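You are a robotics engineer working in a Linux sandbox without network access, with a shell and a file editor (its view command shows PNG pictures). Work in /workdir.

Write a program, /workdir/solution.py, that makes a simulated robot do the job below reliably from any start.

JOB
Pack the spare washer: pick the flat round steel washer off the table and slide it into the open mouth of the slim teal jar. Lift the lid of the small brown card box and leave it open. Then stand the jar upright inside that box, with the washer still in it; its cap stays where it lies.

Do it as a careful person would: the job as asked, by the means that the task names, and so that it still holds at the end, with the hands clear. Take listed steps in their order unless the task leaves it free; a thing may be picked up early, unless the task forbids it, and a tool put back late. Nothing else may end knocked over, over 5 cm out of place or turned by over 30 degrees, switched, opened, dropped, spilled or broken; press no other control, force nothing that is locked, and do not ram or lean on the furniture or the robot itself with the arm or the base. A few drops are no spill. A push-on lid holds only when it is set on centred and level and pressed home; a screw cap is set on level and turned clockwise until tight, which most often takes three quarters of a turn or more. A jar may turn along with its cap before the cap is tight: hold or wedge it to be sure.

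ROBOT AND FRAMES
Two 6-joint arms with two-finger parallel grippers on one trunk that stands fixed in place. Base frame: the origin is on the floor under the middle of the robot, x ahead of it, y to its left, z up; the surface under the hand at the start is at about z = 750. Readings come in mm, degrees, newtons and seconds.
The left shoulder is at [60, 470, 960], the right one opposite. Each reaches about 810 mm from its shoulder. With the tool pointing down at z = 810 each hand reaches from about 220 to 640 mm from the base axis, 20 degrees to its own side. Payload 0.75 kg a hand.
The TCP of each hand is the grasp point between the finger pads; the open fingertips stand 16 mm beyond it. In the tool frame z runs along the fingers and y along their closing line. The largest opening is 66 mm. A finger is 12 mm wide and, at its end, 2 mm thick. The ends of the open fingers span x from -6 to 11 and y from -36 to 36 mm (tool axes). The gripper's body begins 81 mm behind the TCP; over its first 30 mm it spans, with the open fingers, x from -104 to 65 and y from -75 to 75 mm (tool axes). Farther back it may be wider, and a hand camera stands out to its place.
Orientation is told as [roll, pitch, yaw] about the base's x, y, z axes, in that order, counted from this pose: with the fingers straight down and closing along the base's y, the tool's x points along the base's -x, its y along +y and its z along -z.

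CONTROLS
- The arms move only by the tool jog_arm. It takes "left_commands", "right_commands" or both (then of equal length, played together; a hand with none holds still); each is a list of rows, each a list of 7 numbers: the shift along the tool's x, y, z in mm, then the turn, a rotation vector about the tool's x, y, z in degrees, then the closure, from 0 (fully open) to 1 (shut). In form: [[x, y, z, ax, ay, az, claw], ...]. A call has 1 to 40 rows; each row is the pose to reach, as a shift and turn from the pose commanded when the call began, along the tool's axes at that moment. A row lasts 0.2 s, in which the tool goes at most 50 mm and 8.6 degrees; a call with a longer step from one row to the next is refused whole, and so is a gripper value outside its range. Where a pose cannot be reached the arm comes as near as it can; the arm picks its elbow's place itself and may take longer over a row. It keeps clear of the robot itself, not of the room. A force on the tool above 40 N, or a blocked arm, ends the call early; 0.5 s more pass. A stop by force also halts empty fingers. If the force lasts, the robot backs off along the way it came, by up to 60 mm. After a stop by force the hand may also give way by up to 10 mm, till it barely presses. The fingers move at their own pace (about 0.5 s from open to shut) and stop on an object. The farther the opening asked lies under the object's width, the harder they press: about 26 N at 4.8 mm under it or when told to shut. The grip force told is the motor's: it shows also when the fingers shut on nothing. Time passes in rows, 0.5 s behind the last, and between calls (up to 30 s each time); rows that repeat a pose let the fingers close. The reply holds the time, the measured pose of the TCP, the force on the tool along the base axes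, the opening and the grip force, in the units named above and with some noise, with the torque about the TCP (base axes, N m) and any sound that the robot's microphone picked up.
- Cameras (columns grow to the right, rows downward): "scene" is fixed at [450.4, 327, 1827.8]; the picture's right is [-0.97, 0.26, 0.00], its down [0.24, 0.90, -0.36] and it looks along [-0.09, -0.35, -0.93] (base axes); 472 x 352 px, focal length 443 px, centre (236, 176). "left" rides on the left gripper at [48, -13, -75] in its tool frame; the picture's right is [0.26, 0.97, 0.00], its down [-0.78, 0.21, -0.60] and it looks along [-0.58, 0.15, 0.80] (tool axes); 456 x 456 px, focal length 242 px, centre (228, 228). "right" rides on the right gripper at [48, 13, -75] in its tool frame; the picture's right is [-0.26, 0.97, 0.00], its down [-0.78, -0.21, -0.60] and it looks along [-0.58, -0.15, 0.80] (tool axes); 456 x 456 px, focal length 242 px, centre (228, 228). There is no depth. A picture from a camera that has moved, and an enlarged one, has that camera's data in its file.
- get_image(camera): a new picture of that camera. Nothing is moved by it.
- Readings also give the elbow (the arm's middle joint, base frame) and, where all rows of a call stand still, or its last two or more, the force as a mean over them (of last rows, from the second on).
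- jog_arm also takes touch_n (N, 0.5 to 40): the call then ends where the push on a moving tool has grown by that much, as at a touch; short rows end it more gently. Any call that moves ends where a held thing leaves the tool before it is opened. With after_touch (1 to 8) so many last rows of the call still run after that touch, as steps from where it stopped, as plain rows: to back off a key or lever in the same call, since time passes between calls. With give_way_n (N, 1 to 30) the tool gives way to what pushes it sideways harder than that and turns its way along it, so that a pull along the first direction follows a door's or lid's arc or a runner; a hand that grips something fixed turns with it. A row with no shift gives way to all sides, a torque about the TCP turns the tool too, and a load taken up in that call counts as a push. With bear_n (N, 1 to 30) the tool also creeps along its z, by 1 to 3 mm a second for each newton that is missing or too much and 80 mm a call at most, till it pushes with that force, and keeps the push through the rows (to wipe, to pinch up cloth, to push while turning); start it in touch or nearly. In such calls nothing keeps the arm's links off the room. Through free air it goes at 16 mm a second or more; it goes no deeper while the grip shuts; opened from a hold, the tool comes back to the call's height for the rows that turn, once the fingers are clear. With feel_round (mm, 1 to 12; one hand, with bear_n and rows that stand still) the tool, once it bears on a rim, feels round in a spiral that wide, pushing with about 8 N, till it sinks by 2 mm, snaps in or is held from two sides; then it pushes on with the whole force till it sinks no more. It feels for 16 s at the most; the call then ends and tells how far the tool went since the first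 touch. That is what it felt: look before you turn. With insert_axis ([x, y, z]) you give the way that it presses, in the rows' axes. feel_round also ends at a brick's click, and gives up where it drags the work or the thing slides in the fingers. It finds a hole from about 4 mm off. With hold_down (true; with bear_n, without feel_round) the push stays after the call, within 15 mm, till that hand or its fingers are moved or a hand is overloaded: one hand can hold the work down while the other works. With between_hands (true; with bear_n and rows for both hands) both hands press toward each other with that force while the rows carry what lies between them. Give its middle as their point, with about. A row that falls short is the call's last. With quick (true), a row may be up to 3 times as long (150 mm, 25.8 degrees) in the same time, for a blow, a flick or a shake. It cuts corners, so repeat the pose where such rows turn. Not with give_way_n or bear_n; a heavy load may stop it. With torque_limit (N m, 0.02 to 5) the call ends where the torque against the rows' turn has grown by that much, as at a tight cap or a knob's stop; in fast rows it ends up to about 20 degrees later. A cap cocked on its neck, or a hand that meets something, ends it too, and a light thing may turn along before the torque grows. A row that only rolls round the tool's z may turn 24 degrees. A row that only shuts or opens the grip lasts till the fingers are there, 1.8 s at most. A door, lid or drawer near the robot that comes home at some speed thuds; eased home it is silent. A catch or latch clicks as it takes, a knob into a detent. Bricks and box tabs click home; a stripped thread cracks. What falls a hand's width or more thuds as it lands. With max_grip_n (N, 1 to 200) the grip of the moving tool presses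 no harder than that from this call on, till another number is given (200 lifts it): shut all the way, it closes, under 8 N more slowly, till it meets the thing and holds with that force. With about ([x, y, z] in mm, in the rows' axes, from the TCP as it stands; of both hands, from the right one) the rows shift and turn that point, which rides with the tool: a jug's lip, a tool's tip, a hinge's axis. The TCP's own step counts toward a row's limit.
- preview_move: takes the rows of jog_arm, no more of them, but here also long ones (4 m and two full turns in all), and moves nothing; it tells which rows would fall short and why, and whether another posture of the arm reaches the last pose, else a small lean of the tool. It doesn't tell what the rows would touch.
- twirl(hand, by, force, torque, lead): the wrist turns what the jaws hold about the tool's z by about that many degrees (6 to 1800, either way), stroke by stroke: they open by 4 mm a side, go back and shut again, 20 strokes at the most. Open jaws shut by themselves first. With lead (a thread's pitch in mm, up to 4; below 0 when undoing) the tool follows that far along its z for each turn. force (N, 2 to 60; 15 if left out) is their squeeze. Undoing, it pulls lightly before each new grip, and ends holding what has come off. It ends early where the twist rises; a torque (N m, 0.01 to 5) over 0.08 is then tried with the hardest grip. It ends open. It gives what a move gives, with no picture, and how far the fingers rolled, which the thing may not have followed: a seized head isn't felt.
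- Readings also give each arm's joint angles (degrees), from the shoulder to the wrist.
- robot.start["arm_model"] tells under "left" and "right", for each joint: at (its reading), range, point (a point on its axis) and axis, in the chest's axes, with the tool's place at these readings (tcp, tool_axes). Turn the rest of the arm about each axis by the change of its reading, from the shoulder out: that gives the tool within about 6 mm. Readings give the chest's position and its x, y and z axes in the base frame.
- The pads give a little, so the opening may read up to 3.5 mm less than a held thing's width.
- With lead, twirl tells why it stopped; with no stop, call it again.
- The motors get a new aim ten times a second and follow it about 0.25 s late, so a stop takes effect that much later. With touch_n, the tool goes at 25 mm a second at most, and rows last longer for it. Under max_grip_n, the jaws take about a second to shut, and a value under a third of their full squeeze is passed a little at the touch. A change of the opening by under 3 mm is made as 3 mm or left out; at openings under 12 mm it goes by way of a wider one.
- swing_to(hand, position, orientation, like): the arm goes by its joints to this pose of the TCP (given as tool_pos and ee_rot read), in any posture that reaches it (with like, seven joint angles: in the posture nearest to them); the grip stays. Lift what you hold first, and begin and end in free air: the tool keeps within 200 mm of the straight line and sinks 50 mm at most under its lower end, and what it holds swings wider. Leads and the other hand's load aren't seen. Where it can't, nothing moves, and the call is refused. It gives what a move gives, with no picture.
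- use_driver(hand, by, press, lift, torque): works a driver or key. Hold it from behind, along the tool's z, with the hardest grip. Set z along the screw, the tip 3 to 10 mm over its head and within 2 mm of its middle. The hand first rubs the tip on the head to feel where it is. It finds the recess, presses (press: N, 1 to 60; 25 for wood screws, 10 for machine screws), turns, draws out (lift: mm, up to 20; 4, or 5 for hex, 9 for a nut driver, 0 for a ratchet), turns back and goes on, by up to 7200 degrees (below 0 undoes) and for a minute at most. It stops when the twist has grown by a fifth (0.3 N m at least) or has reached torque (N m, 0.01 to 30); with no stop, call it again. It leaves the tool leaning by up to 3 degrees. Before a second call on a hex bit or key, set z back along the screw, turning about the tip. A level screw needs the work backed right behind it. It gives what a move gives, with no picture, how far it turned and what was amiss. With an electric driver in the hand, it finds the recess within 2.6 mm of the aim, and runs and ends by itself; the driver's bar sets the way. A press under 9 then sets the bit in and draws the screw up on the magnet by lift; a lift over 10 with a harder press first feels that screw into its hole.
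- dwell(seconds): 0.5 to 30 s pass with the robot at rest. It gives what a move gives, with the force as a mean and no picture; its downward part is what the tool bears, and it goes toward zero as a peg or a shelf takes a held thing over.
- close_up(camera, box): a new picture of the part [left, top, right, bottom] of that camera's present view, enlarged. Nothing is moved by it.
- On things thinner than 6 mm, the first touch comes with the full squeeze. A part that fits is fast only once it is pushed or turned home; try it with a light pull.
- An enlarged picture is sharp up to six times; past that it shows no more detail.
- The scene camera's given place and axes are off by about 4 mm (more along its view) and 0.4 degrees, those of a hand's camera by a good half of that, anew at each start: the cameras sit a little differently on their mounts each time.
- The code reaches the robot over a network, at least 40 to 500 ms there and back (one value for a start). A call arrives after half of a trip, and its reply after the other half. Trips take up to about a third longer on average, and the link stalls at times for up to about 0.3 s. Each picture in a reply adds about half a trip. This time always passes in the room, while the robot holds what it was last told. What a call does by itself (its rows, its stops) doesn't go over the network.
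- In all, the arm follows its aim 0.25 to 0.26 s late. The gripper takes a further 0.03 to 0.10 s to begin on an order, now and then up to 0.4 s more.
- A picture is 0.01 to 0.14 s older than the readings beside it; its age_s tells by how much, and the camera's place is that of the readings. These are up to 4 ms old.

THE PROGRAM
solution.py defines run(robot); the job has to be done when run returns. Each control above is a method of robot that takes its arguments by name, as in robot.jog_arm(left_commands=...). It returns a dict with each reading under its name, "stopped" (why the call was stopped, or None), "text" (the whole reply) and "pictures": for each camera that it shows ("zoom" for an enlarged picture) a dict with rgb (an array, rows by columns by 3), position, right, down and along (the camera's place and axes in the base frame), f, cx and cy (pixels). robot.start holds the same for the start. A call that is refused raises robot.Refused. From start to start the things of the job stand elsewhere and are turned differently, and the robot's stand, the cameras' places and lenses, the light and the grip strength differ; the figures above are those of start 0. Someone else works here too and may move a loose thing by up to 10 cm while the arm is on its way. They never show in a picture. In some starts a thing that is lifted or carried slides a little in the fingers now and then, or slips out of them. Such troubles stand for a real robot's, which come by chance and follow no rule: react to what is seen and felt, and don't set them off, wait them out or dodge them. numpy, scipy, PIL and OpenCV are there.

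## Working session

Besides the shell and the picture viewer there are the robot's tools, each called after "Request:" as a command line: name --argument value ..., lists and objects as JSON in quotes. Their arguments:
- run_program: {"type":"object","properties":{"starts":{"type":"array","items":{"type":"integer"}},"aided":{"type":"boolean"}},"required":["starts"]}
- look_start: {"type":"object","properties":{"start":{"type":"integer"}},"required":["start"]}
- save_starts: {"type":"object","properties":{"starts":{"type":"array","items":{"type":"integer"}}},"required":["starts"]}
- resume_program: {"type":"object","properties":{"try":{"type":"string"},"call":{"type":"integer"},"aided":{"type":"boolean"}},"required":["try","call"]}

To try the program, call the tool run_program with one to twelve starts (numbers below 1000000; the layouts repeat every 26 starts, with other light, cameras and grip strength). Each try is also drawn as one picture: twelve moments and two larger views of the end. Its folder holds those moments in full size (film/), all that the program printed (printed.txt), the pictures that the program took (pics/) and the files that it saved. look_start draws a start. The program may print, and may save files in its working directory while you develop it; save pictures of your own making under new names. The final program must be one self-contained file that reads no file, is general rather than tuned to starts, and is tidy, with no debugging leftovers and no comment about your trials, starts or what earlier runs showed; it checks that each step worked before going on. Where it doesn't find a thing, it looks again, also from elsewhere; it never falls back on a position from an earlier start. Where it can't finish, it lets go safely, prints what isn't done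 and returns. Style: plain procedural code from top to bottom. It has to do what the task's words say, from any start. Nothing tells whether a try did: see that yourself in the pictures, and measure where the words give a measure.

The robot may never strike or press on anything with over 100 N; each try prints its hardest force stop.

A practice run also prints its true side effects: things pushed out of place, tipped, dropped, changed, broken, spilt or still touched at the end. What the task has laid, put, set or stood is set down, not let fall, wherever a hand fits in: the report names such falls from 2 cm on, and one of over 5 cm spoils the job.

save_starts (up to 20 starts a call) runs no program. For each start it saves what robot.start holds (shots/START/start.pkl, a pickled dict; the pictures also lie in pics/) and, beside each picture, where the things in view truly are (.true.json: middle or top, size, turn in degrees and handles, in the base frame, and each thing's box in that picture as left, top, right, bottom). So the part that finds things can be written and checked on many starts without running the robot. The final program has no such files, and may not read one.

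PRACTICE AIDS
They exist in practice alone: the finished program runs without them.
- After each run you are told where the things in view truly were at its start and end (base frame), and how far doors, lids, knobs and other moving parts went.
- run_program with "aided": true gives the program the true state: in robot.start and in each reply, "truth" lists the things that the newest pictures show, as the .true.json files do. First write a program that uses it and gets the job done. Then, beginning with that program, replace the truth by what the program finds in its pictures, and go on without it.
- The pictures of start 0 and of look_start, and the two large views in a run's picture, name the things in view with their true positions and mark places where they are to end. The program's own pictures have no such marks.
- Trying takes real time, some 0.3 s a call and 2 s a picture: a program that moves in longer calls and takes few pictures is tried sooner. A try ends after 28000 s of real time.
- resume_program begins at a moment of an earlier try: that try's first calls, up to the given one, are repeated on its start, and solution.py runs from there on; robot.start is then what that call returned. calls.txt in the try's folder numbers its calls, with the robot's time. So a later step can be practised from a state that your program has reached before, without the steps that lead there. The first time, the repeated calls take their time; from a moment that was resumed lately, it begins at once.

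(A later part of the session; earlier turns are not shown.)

```bash
cd /workdir; ls; wc -l src/*.py; cat src/a_head.py src/b_vision.py
```

```text
__pycache__
dev
pics
runs
shots
solution.py
src
src_bak1
src_bak2
src_bak3
src_bak4
start0
  122 src/a_head.py
  343 src/b_vision.py
  386 src/c_arm.py
  246 src/d_look.py
  108 src/e_washer.py
  152 src/f_lid.py
  298 src/g_jar.py
   58 src/h_run.py
   61 src/z_dev.py
 1774 total
"""Pack the spare washer: washer into the jar, box lid up, jar into the box.

Lengths are in mm, angles in degrees.  A pose is a pair (position, rotation matrix);
that of the box has the lid's angle as a third item.
The arms' readings are some degrees off, so every fine move follows a look with a hand
camera, in which the outline of a thing of known shape tells where the hand really is.
"""
from contextlib import suppress
from itertools import islice, product

import cv2
import numpy as np
from scipy.spatial.transform import Rotation

TABLE = 750.0
UP = np.array([0.0, 0.0, 1.0])
WORK_AREA = ((150.0, 850.0), (-480.0, 520.0))
CLUTTER_H = 120.0  # the height kept free for what stands to the left of the work area

# The things, each in a frame at the middle of its foot.  The box's front is its +x.
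WASHER_R, WASHER_HOLE_R, WASHER_H = 12.0, 6.25, 2.5
JAR_R, JAR_H, FOOT_R, NECK_R, MOUTH_R = 32.0, 195.0, 31.0, 27.8, 26.4
SHOULDER_H, NECK_H, RIB_PITCH, RIB_DEPTH, FLOOR_R, FLOOR_H = 165.8, 179.4, 24.4, 1.35, 30.2, 4.0
BOX_X, BOX_Y, BOX_H, CARD = 36.0, 56.0, 50.0, 1.5
LID_LENGTH, LID_OPEN = 80.0, 130.0
CAP_R, CAP_H = 32.0, 20.0

# The open +y finger in the tool frame: the corners of its outline as its camera sees it.
FINGER_OUTLINE = np.array([[-21.8, 38.4, -44.2], [-1.6, 33.3, 16.0], [8.7, 33.4, 16.0], [14.2, 45.8, -11.7]])
FINGER_ROOT = np.array([[-27.0, 39.0, -62.0], [25.0, 39.0, -62.0], [24.0, 68.0, -62.0], [-20.0, 68.0, -62.0]])
TIP_X, TIP_Z, FULL_OPENING = 3.5, 16.0, 66.0

# The arm: link lengths, and the ranges of waist, shoulder, elbow, forearm, wrist and roll.
SIDE = {"left": -1.0, "right": 1.0}
UPPER_ARM, ELBOW_OFFSET, FOREARM, WRIST_TO_TCP = 300.0, 59.55, 300.0, 199.8
JOINT_LOW = np.array([-175.0, -104.0, 2.0, -175.0, -105.0, -175.0])
JOINT_HIGH = np.array([175.0, 70.0, 178.0, 175.0, 126.0, 175.0])
PARKED = np.array([0.0, -20.0, 90.0, 0.0, 95.0, 0.0])
TOOL_DOWN = np.diag([-1.0, 1.0, -1.0])
MISS_WEIGHTS = np.array([1.0, 1.0, 0.4])


class Trouble(Exception):
    """A step that cannot be finished."""


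# ---------------------------------------------------------------- geometry

def unit(v):
    return v / np.linalg.norm(v, axis=-1, keepdims=True)


def turn(vector):
    """The rotation matrix of a rotation vector."""
    return cv2.Rodrigues(np.radians(np.asarray(vector, float)))[0]


def turn_vector(rotation):
    return Rotation.from_matrix(rotation).as_rotvec(degrees=True)


def rot_x(angle):
    return turn([angle, 0, 0])


def rot_y(angle):
    return turn([0, angle, 0])


def rot_z(angle):
    return turn([0, 0, angle])


def heading(v):
    return np.degrees(np.arctan2(v[1], v[0]))


def tilt_of(rotation):
    return np.degrees(np.arccos(np.clip(rotation[2, 2], -1, 1)))


def frame_along(direction):
    """Some rotation whose z axis has this direction."""
    across = unit(np.cross([0.3, 0.5, 0.8], direction))
    return np.stack([across, np.cross(unit(direction), across), unit(direction)], 1)


def placed(pose, points):
    """Points of a thing's own frame in the base frame."""
    return pose[0] + np.asarray(points, float) @ pose[1].T


def seen_from(pose, points):
    """Points of the base frame in a thing's own frame."""
    return (np.asarray(points, float) - pose[0]) @ pose[1]


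def on_table(xy, yaw=0.0):
    return np.array([xy[0], xy[1], TABLE]), rot_z(yaw)


def circle(radius, z, angles):
    """Points of a level circle, and its tangents."""
    c, s = np.cos(np.radians(angles)), np.sin(np.radians(angles))
    return np.stack([radius * c, radius * s, z + 0 * c], 1), np.stack([-s, c, 0 * c], 1)


def block(x0, x1, y0, y1, z0, z1):
    return np.array([[x, y, z] for x in (x0, x1) for y in (y0, y1) for z in (z0, z1)], float)


def lid_point(along, across, above, angle):
    """A point of the lid, measured from its hinge, in the box's frame."""
    return np.array([-BOX_X, 0.0, BOX_H]) + rot_y(-angle) @ [along, across, above]


def box_parts(lid_angle):
    """The corners of the box's body and of its lid."""
    lid = [lid_point(*corner, lid_angle) for corner in block(0, LID_LENGTH, -BOX_Y, BOX_Y, 0, CARD)]
    return [block(-BOX_X, BOX_X, -BOX_Y, BOX_Y, 0, BOX_H), np.array(lid)]


# ---------------------------------------------------------------- pictures

LIGHT, WARM, TEAL = np.eye(3)
COLOURS_TO_MAPS = np.array([[1 / 3, 1, -1], [1 / 3, 0, 1], [1 / 3, -1, 0]], np.float32)


def make_view(picture, eye=None, axes=None):
    """A picture as three maps (lightness, red over blue, green over red) with its camera.

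    Where bright light has clipped the red, that is guessed from green and blue.
    """
    red, green, blue = np.moveaxis(picture["rgb"].astype(np.float32) + 8, -1, 0)
    red = np.where(red > 258, np.maximum(red, green ** 2 / blue), red)
    colours = cv2.GaussianBlur(np.dstack([red, green, blue]), (0, 0), 0.8)
    return {
        "colours": colours,
        "maps": np.log(colours) @ COLOURS_TO_MAPS,
        "eye": np.array(picture["position"], float) if eye is None else eye,
        "axes": np.array([picture[k] for k in ("right", "down", "along")], float) if axes is None else axes,
        "f": picture["f"],
        "centre": np.array([picture["cx"], picture["cy"]], float),
        "hidden": np.zeros(colours.shape[:2], np.uint8),
    }


def project(view, points):
    local = (np.asarray(points, float) - view["eye"]) @ view["axes"].T
    return view["centre"] + view["f"] * local[..., :2] / np.maximum(local[..., 2:], 1.0)


def sample(image, pixels):
    """An image's values at an array of pixels that has two leading axes."""
    grid = np.clip(pixels - 0.5, -10, 5000).astype(np.float32)
    return cv2.remap(image, grid, None, cv2.INTER_LINEAR, borderMode=cv2.BORDER_REPLICATE)


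def in_sight(view, pixels):
    height, width = view["hidden"].shape
    inside = ((pixels > 2) & (pixels < [width - 2, height - 2])).all(-1)
    index = np.clip(pixels, 0, [width - 1, height - 1]).astype(int)
    return inside & (view["hidden"][index[..., 1], index[..., 0]] == 0)


def hide(view, points, margin=3):
    """Marks the part of a view that a convex body with these corners covers."""
    hull = cv2.convexHull(np.clip(project(view, points), -20000, 20000).astype(np.int32))
    cv2.fillConvexPoly(view["hidden"], hull, 1)
    cv2.polylines(view["hidden"], [hull], True, 1, 2 * margin)


# ---------------------------------------------------------------- outlines
# An outline function takes the eye, in the thing's frame, and gives a list of edges:
# (points, tangents, contrast).  Seen from the eye the thing lies to the left of the
# tangents, and its colour exceeds that on the other side by the mix of maps in contrast.

def straight_edge(a, b, contrast, spacing=3.0):
    count = max(2, int(np.linalg.norm(b - a) / spacing))
    return a + np.outer(np.linspace(0.08, 0.92, count), b - a), np.tile(unit(b - a), (count, 1)), contrast


def convex_outline(parts, eye, contrast):
    """The outline of a union of convex bodies."""
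    view = {"eye": eye, "axes": frame_along(np.mean(np.concatenate(parts), 0) - eye).T, "f": 1000.0, "centre": 0.0}
    flat = [project(view, part).astype(np.float32) for part in parts]
    orders = [cv2.convexHull(points, clockwise=True, returnPoints=False).ravel() for points in flat]
    edges = []
    for i, (part, order) in enumerate(zip(parts, orders)):
        for a, b in zip(part[order], part[np.roll(order, -1)]):
            if np.linalg.norm(b - a) < 6:
                continue
            points, tangents, _ = straight_edge(a, b, contrast)
            free = np.array([all(cv2.pointPolygonTest(flat[k][orders[k]], tuple(pixel), True) < (-1 if k < i else 1)
                                 for k in range(len(parts)) if k != i) for pixel in project(view, points)])
            edges.append((points[free], tangents[free], contrast))
    return edges


def box_outline(eye, lid_angle):
    """The box's outline without the open hinge, and without the foot of its front where the label blurs into that."""
    edges = []
    for points, tangents, contrast in convex_outline(box_parts(lid_angle), eye, 5.0 * WARM):
        x, y, z = points.T
        blurred = (x > BOX_X - 1) & (z < 1) & (abs(y) < 40) & (eye[0] < 0.7 * eye[2])
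        hinge = (np.hypot(x + BOX_X, z - BOX_H) < 2) & (lid_angle > 60)
        edges.append((points[~blurred & ~hinge], tangents[~blurred & ~hinge], contrast))
    return edges


def washer_outline(eye):
    facing = heading(eye)
    near, far = facing + np.arange(-85, 86, 7.0), facing + np.arange(95, 266, 7.0)
    edges = [circle(WASHER_R, WASHER_H, far), circle(WASHER_R, WASHER_H, near)]
    for angles in (near, far):
        points, tangents = circle(WASHER_HOLE_R, WASHER_H, angles[::2])
        edges.append((points, -tangents))
    return [(points, tangents, -5.0 * WARM) for points, tangents in edges]


def jar_radius(z):
    ribs = np.clip((SHOULDER_H - z) / RIB_PITCH, 0, 6)
    smooth = np.interp(z, [0, 8, SHOULDER_H, NECK_H], [FOOT_R, JAR_R, JAR_R, NECK_R])
    return smooth - RIB_DEPTH * np.sin(np.pi * ribs) ** 2


def jar_silhouette(eye):
    """The points where lines of sight graze the jar without passing through it, and their tangents."""
    distance, heights = max(np.hypot(eye[0], eye[1]), 1.0), np.arange(0.5, JAR_H, 0.5)
    radii = jar_radius(heights)
    slopes = np.gradient(radii, heights)
    cosines = (radii + slopes * (eye[2] - heights)) / distance
    grazed, found = abs(cosines) < 1, []
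    for side in (-1, 1):
        angles = heading(eye) + side * np.degrees(np.arccos(cosines[grazed]))
        points, along = circle(radii[grazed], heights[grazed], angles)
        normals = np.column_stack([along[:, 1], -along[:, 0], -slopes[grazed]])
        found.append((points, unit(np.cross(normals, points - eye))))
    for z in (0.0, 8.0, SHOULDER_H, JAR_H):
        points, along = circle(jar_radius(z), z, np.arange(0, 360, 6.0))
        if abs(eye[2] - z) > 0.1 * distance:
            found.append((points, np.sign(eye[2] - z) * along))
    points, tangents = (np.concatenate(part) for part in zip(*found))
    rays = points[:, None] + unit(points - eye)[:, None] * 7 * np.sinh(np.linspace(-4, 4, 60))[:, None]
    within = np.hypot(rays[..., 0], rays[..., 1]) < jar_radius(rays[..., 2]) - 0.12
    clear = np.flatnonzero(~(within & (abs(rays[..., 2] - JAR_H / 2) < JAR_H / 2)).any(1))
    apparent = unit(points[clear] - eye) * np.linalg.norm(eye - JAR_H / 2 * UP)
    spaced = clear[np.unique(np.round(apparent / 4), axis=0, return_index=True)[1]]
    return points[spaced], tangents[spaced]


def jar_outline(eye):
    """The jar's silhouette, its mouth and its black floor.  Seen from high above its sides mirror the table."""
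    steepness = (eye[2] - JAR_H) / max(np.hypot(eye[0], eye[1]), 1.0)
    edges = [(*jar_silhouette(eye), 3.0 * TEAL)] if steepness < 3 or eye[2] < 2 * JAR_H else []
    if steepness > 0.1:
        points, tangents = circle(FLOOR_R, FLOOR_H, np.arange(0, 360, 7.5))
        at_mouth = points + (eye - points) * (JAR_H - FLOOR_H) / (eye[2] - FLOOR_H)
        seen = np.hypot(at_mouth[:, 0], at_mouth[:, 1]) < MOUTH_R - 3
        edges.append((points[seen], tangents[seen], -2.0 * LIGHT))
        clear = 180 if steepness > 2.5 else 100
        edges.append((*circle(MOUTH_R, JAR_H, heading(eye) + np.arange(-clear, clear, 6.0)), -2.0 * LIGHT))
    return edges


def finger_outline(_eye):
    edges = []
    for corners in (FINGER_OUTLINE[::-1], FINGER_OUTLINE * [1, -1, 1]):
        edges += [straight_edge(a, b, -1.5 * LIGHT, min(2.0, np.linalg.norm(b - a) / 10))
                  for a, b in zip(corners, corners[1:])]
    return edges


# ---------------------------------------------------------------- fitting outlines to pictures

def outline_in_view(view, outline, pose):
    """An outline's points in the base frame, their pixels, outward normals and contrasts."""
    edges = outline(seen_from(pose, view["eye"]), *pose[2:])
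    points = placed(pose, np.concatenate([edge[0] for edge in edges]))
    tangents = np.concatenate([edge[1] for edge in edges]) @ pose[1].T
    contrast = np.concatenate([np.tile(edge[2], (len(edge[0]), 1)) for edge in edges])
    pixels = project(view, points)
    run = unit(project(view, points + 0.1 * tangents) - pixels + 1e-9)
    return points, pixels, np.stack([-run[:, 1], run[:, 0]], 1), contrast


def peaks(score, grid, least, apart, most=4):
    """The places of the highest separate peaks of a score over a grid."""
    score, found = score.copy(), []
    while len(found) < most and score.max() > least:
        place = grid[np.unravel_index(np.argmax(score), score.shape)][:2]
        found.append(place)
        score[np.linalg.norm(grid[..., :2] - place, axis=-1) < apart] = -np.inf
    return found


def likely_shifts(view, pixels, normals, contrast, reach, band):
    """The shifts of an outline in the picture that best part the thing's colour from the rest."""
    maps = cv2.GaussianBlur(view["maps"], (0, 0), band / 2)
    steps = np.arange(-reach, reach + 1e-6, max(band / 2, reach / 20))
    shifts = np.stack(np.meshgrid(steps, steps), -1).reshape(-1, 1, 2)
    inner, outer = pixels - band * normals + shifts, pixels + band * normals + shifts
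    step = ((sample(maps, inner) - sample(maps, outer)) * contrast).sum(-1)
    score = (np.clip(step, -0.5, 1.0) * in_sight(view, inner) * in_sight(view, outer)).mean(1)
    return peaks(score - 0.03 * (np.linalg.norm(shifts[:, 0], axis=1) / reach) ** 2, shifts[:, 0], -1, 3 * band)


def nearest_edges(view, pixels, normals, contrast, reach):
    """How far along each normal the best edge lies, and whether it is a clear one."""
    half = int(max(2, reach / 2))
    offsets = np.arange(-2 * int(reach) - half, 2 * int(reach) + half + 1) / 2
    colours = sample(view["colours"], pixels[:, None] + normals[:, None] * offsets[:, None])
    profile = ((colours / colours.mean(1, keepdims=True)) @ COLOURS_TO_MAPS * contrast[:, None]).sum(-1)
    total = np.cumsum(profile, 1) - profile / 2
    step = (2 * total[:, half:-half] - total[:, :-2 * half] - total[:, 2 * half:]) / half
    offsets = offsets[half:-half]
    rows = np.arange(len(pixels))
    best = np.clip(np.argmax(step * (1 - 0.3 * (offsets / reach) ** 2), 1), 1, len(offsets) - 2)
    before, peak, after = step[rows, best - 1], step[rows, best], step[rows, best + 1]
    found = offsets[best] + np.clip(0.25 * (before - after) / np.minimum(before - 2 * peak + after, -1e-9), -0.5, 0.5)
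    return found, (peak > 0.1) & in_sight(view, pixels + normals * found[:, None])


def lid_swing(box, points):
    """How far these points of a box move when its lid opens by a degree."""
    from_hinge = seen_from(box, points) - [-BOX_X, 0, BOX_H]
    return np.radians(np.cross([0, -1, 0], from_hinge) * (from_hinge[:, 2:] > 0.01)) @ box[1].T


def pixels_per_mm(view, points):
    return view["f"] / np.percentile(np.linalg.norm(points - view["eye"], axis=1), 35)


def fit_edges(view, outline, pose, pivot, spread, shift, reach):
    """Moves a thing so that its outline shifts in the picture, and on till that lies on the edges there."""
    spread = np.maximum(np.append(spread, 0.0)[:7], 1e-3)
    change, fitted = np.zeros(7), pose
    for stage, part in enumerate((1.0, 1.0, 0.6, 0.36, 0.22, 0.14, 0.14)):
        points, pixels, normals, contrast = outline_in_view(view, outline, fitted)
        window, visible = max(2.5, part * reach * pixels_per_mm(view, points)), in_sight(view, pixels)
        if stage == 0:
            misses, clear = normals @ shift, np.ones(len(points), bool)
        else:
            misses, clear = nearest_edges(view, pixels, normals, contrast, window)
            clear &= visible
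        slope = np.stack([((project(view, points + 0.01 * axis) - pixels) * normals).sum(1) * 100 for axis in np.eye(3)], 1)
        lines = np.column_stack([slope, np.radians(np.cross(points - pivot - change[:3], slope)),
                                 (lid_swing(fitted, points) * slope).sum(1)])
        step = np.zeros(7)
        for softness in (1.0, 0.5, 0.3, 0.2, 0.2):
            weights = clear / ((softness * window) ** 2 + (misses - lines @ step) ** 2) / 8
            step = np.linalg.solve((lines.T * weights) @ lines + np.diag(spread ** -2),
                                   (lines.T * weights) @ misses - change / spread ** 2)
        change += step
        rotation = turn(change[3:6])
        fitted = (pivot + change[:3] + rotation @ (pose[0] - pivot), rotation @ pose[1],
                  *[round(lid_angle + change[6], 1) for lid_angle in pose[2:]])
    return fitted, (clear & (abs(misses - lines @ step) < 0.55 * window)).sum() / max(visible.sum(), 0.4 * len(visible))


def align(view, outline, pose, pivot, spread, search, reach, tries=4):
    """Finds the pose near a given one in which a thing's outline lies on the edges in a view.

    spread tells how far the pose may be off (3 shifts, 3 turns about the pivot, the lid), search
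    how far in mm the thing is looked for, and reach how far single edges may lie from there.
    Returns the pose and the share of the outline in sight that lies on an edge.
    """
    points, *edges = outline_in_view(view, outline, pose)
    scale, best = pixels_per_mm(view, points), (pose, -1.0)
    for shift in likely_shifts(view, *edges, search * scale, max(1.5, reach * scale / 2))[:tries]:
        if best[1] < 0.85:
            fitted = fit_edges(view, outline, pose, pivot, spread, shift, reach)
            best = fitted if fitted[1] > best[1] + 0.08 else best
    return best


def hollow_doubt(view, box):
    """How much a dark hollow in the place of the lid speaks against a box being shut."""
    top = [[[x, y, BOX_H] for y in range(-48, 49, 4)] for x in range(-28, 29, 4)]
    around = [circle(2 * BOX_Y, 0.0, np.arange(0, 360, 5.0))[0]]
    top, around = (sample(view["maps"], project(view, placed(box, part))) @ LIGHT for part in (top, around))
    return np.clip(np.percentile(around, 70) - np.percentile(top, 10) - 0.65, 0, 0.3) * (box[2] < 10)


# ---------------------------------------------------------------- finding things anywhere in a view

def work_grid(z, step):
    x, y = np.meshgrid(np.arange(*WORK_AREA[0], step), np.arange(*WORK_AREA[1], step), indexing="ij")
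    return np.stack([x, y, np.full_like(x, z)], -1)


def ring_samples(view, maps, grid, radius, count, z=0.0):
    """The maps on a ring round each place of the grid, and whether these points are in sight."""
    pixels = [project(view, grid + point) for point in circle(radius, z, np.arange(count) * 360 / count)[0]]
    return np.array([sample(maps, p) for p in pixels]), np.array([in_sight(view, p) for p in pixels])


def wood_colour(view):
    """The middle colour of the table's wood in a view."""
    pixels = project(view, work_grid(TABLE, 8.0))
    colours = sample(view["maps"], pixels)[in_sight(view, pixels)]
    if len(colours) < 10:
        return np.zeros(3)
    colours = colours[(colours[:, 0] >= np.percentile(colours[:, 0], 50))]
    return np.median(colours[colours[:, 2] <= np.percentile(colours[:, 2], 70)], 0)


def washer_places(view):
    """Small rings that are greyer than the wood all round them."""
    grid, wood = work_grid(TABLE + WASHER_H, 2.0), wood_colour(view)
    metal, seen = ring_samples(view, view["maps"], grid, 9.0, 8)
    around, _ = ring_samples(view, view["maps"], grid, 18.0, 8)
    score = np.sort(around[..., 1] - metal[..., 1], 0)[1] - np.maximum(abs(metal[..., 2].mean(0)) - 0.2, 0)
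    off_wood = abs(np.median(around, 0) - wood)
    on_wood = (off_wood[..., 0] < 1.0) & (off_wood[..., 1] < 0.2) & (off_wood[..., 2] < 0.2)
    return peaks(np.where(seen.all(0) & on_wood, score, -1), grid, 0.04, 30)


def washer_on_floor(view, jar):
    """Whether something narrow and light, flat or on edge, shows on the jar's black floor."""
    x, y = np.meshgrid(np.arange(-28.0, 28.5, 0.5), np.arange(-28.0, 28.5, 0.5))
    pixels = project(view, placed(jar, np.stack([x, y, np.full_like(x, FLOOR_H)], -1)))
    green, on_floor = np.log(sample(view["colours"], pixels)[..., 1]), np.hypot(x, y) < 28
    green = cv2.GaussianBlur(np.where(on_floor, green, np.median(green[on_floor])), (0, 0), 1.0)
    area = 0.25 * (cv2.morphologyEx(green, cv2.MORPH_TOPHAT, np.ones((31, 31)))[on_floor] > 0.5).sum()
    print("washer on floor", area)  # DEV
    return 30 < area < 500


def teal_map(view):
    return np.clip((view["maps"][..., 2] - wood_colour(view)[2] - 0.2) / 0.15, 0, 1).astype(np.float32)


def cap_places(view):
    """Teal discs of the cap's size."""
    grid, teal = work_grid(TABLE + CAP_H, 4.0), teal_map(view)
    inner, seen = ring_samples(view, teal, grid, 22.0, 8)
    around, _ = ring_samples(view, teal, grid, 48.0, 12)
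    return peaks(np.where(seen.all(0), inner.mean(0) - 2 * around.mean(0), -1), grid, 0.7, 60)


def jar_places(view):
    """Tall teal columns with a dark mouth."""
    grid, wood, teal = work_grid(TABLE, 4.0), wood_colour(view), teal_map(view)
    rings = [ring_samples(view, teal, grid, 20.0, 6, z) for z in (10.0, 70.0, 130.0, JAR_H)]
    filled = np.mean([values * seen + 0.4 * ~seen for values, seen in rings], (0, 1))
    beside = np.mean([np.sort(ring_samples(view, teal, grid, 42.0, 12, z)[0], 0)[:5] for z in (10.0, 100.0, JAR_H)], (0, 1))
    mouth, seen = ring_samples(view, view["maps"], grid, 14.0, 8, JAR_H)
    dark = np.clip(wood[0] - np.sort(mouth[..., 0], 0)[2] - 0.6, 0, 0.7)
    return peaks(np.where(seen.mean(0) > 0.5, filled - beside + 0.5 * dark, -1), grid, 0.85, 60)


def box_places(view):
    """Patches of the lid's size that are browner than the wood round them."""
    grid = work_grid(TABLE + BOX_H, 4.0)
    maps = cv2.GaussianBlur(view["maps"], (0, 0), 1.5)
    inner, seen = ring_samples(view, maps, grid, 26.0, 8)
    around, _ = ring_samples(view, maps, grid, 95.0, 12)
    wood = wood_colour(view)
    score = np.sort(inner[..., 1], 0)[2] - np.maximum(np.median(around[..., 1], 0), wood[1] - 0.05)
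    brown = (np.median(inner[..., 2], 0) < wood[2] + 0.05) & (np.median(inner[..., 0], 0) > wood[0] - 1.8)
    score = cv2.GaussianBlur(np.where(brown & (seen.mean(0) > 0.6), score, 0).astype(np.float32), (0, 0), 2.5)
    return peaks(score, grid, 0.08, 100)
```

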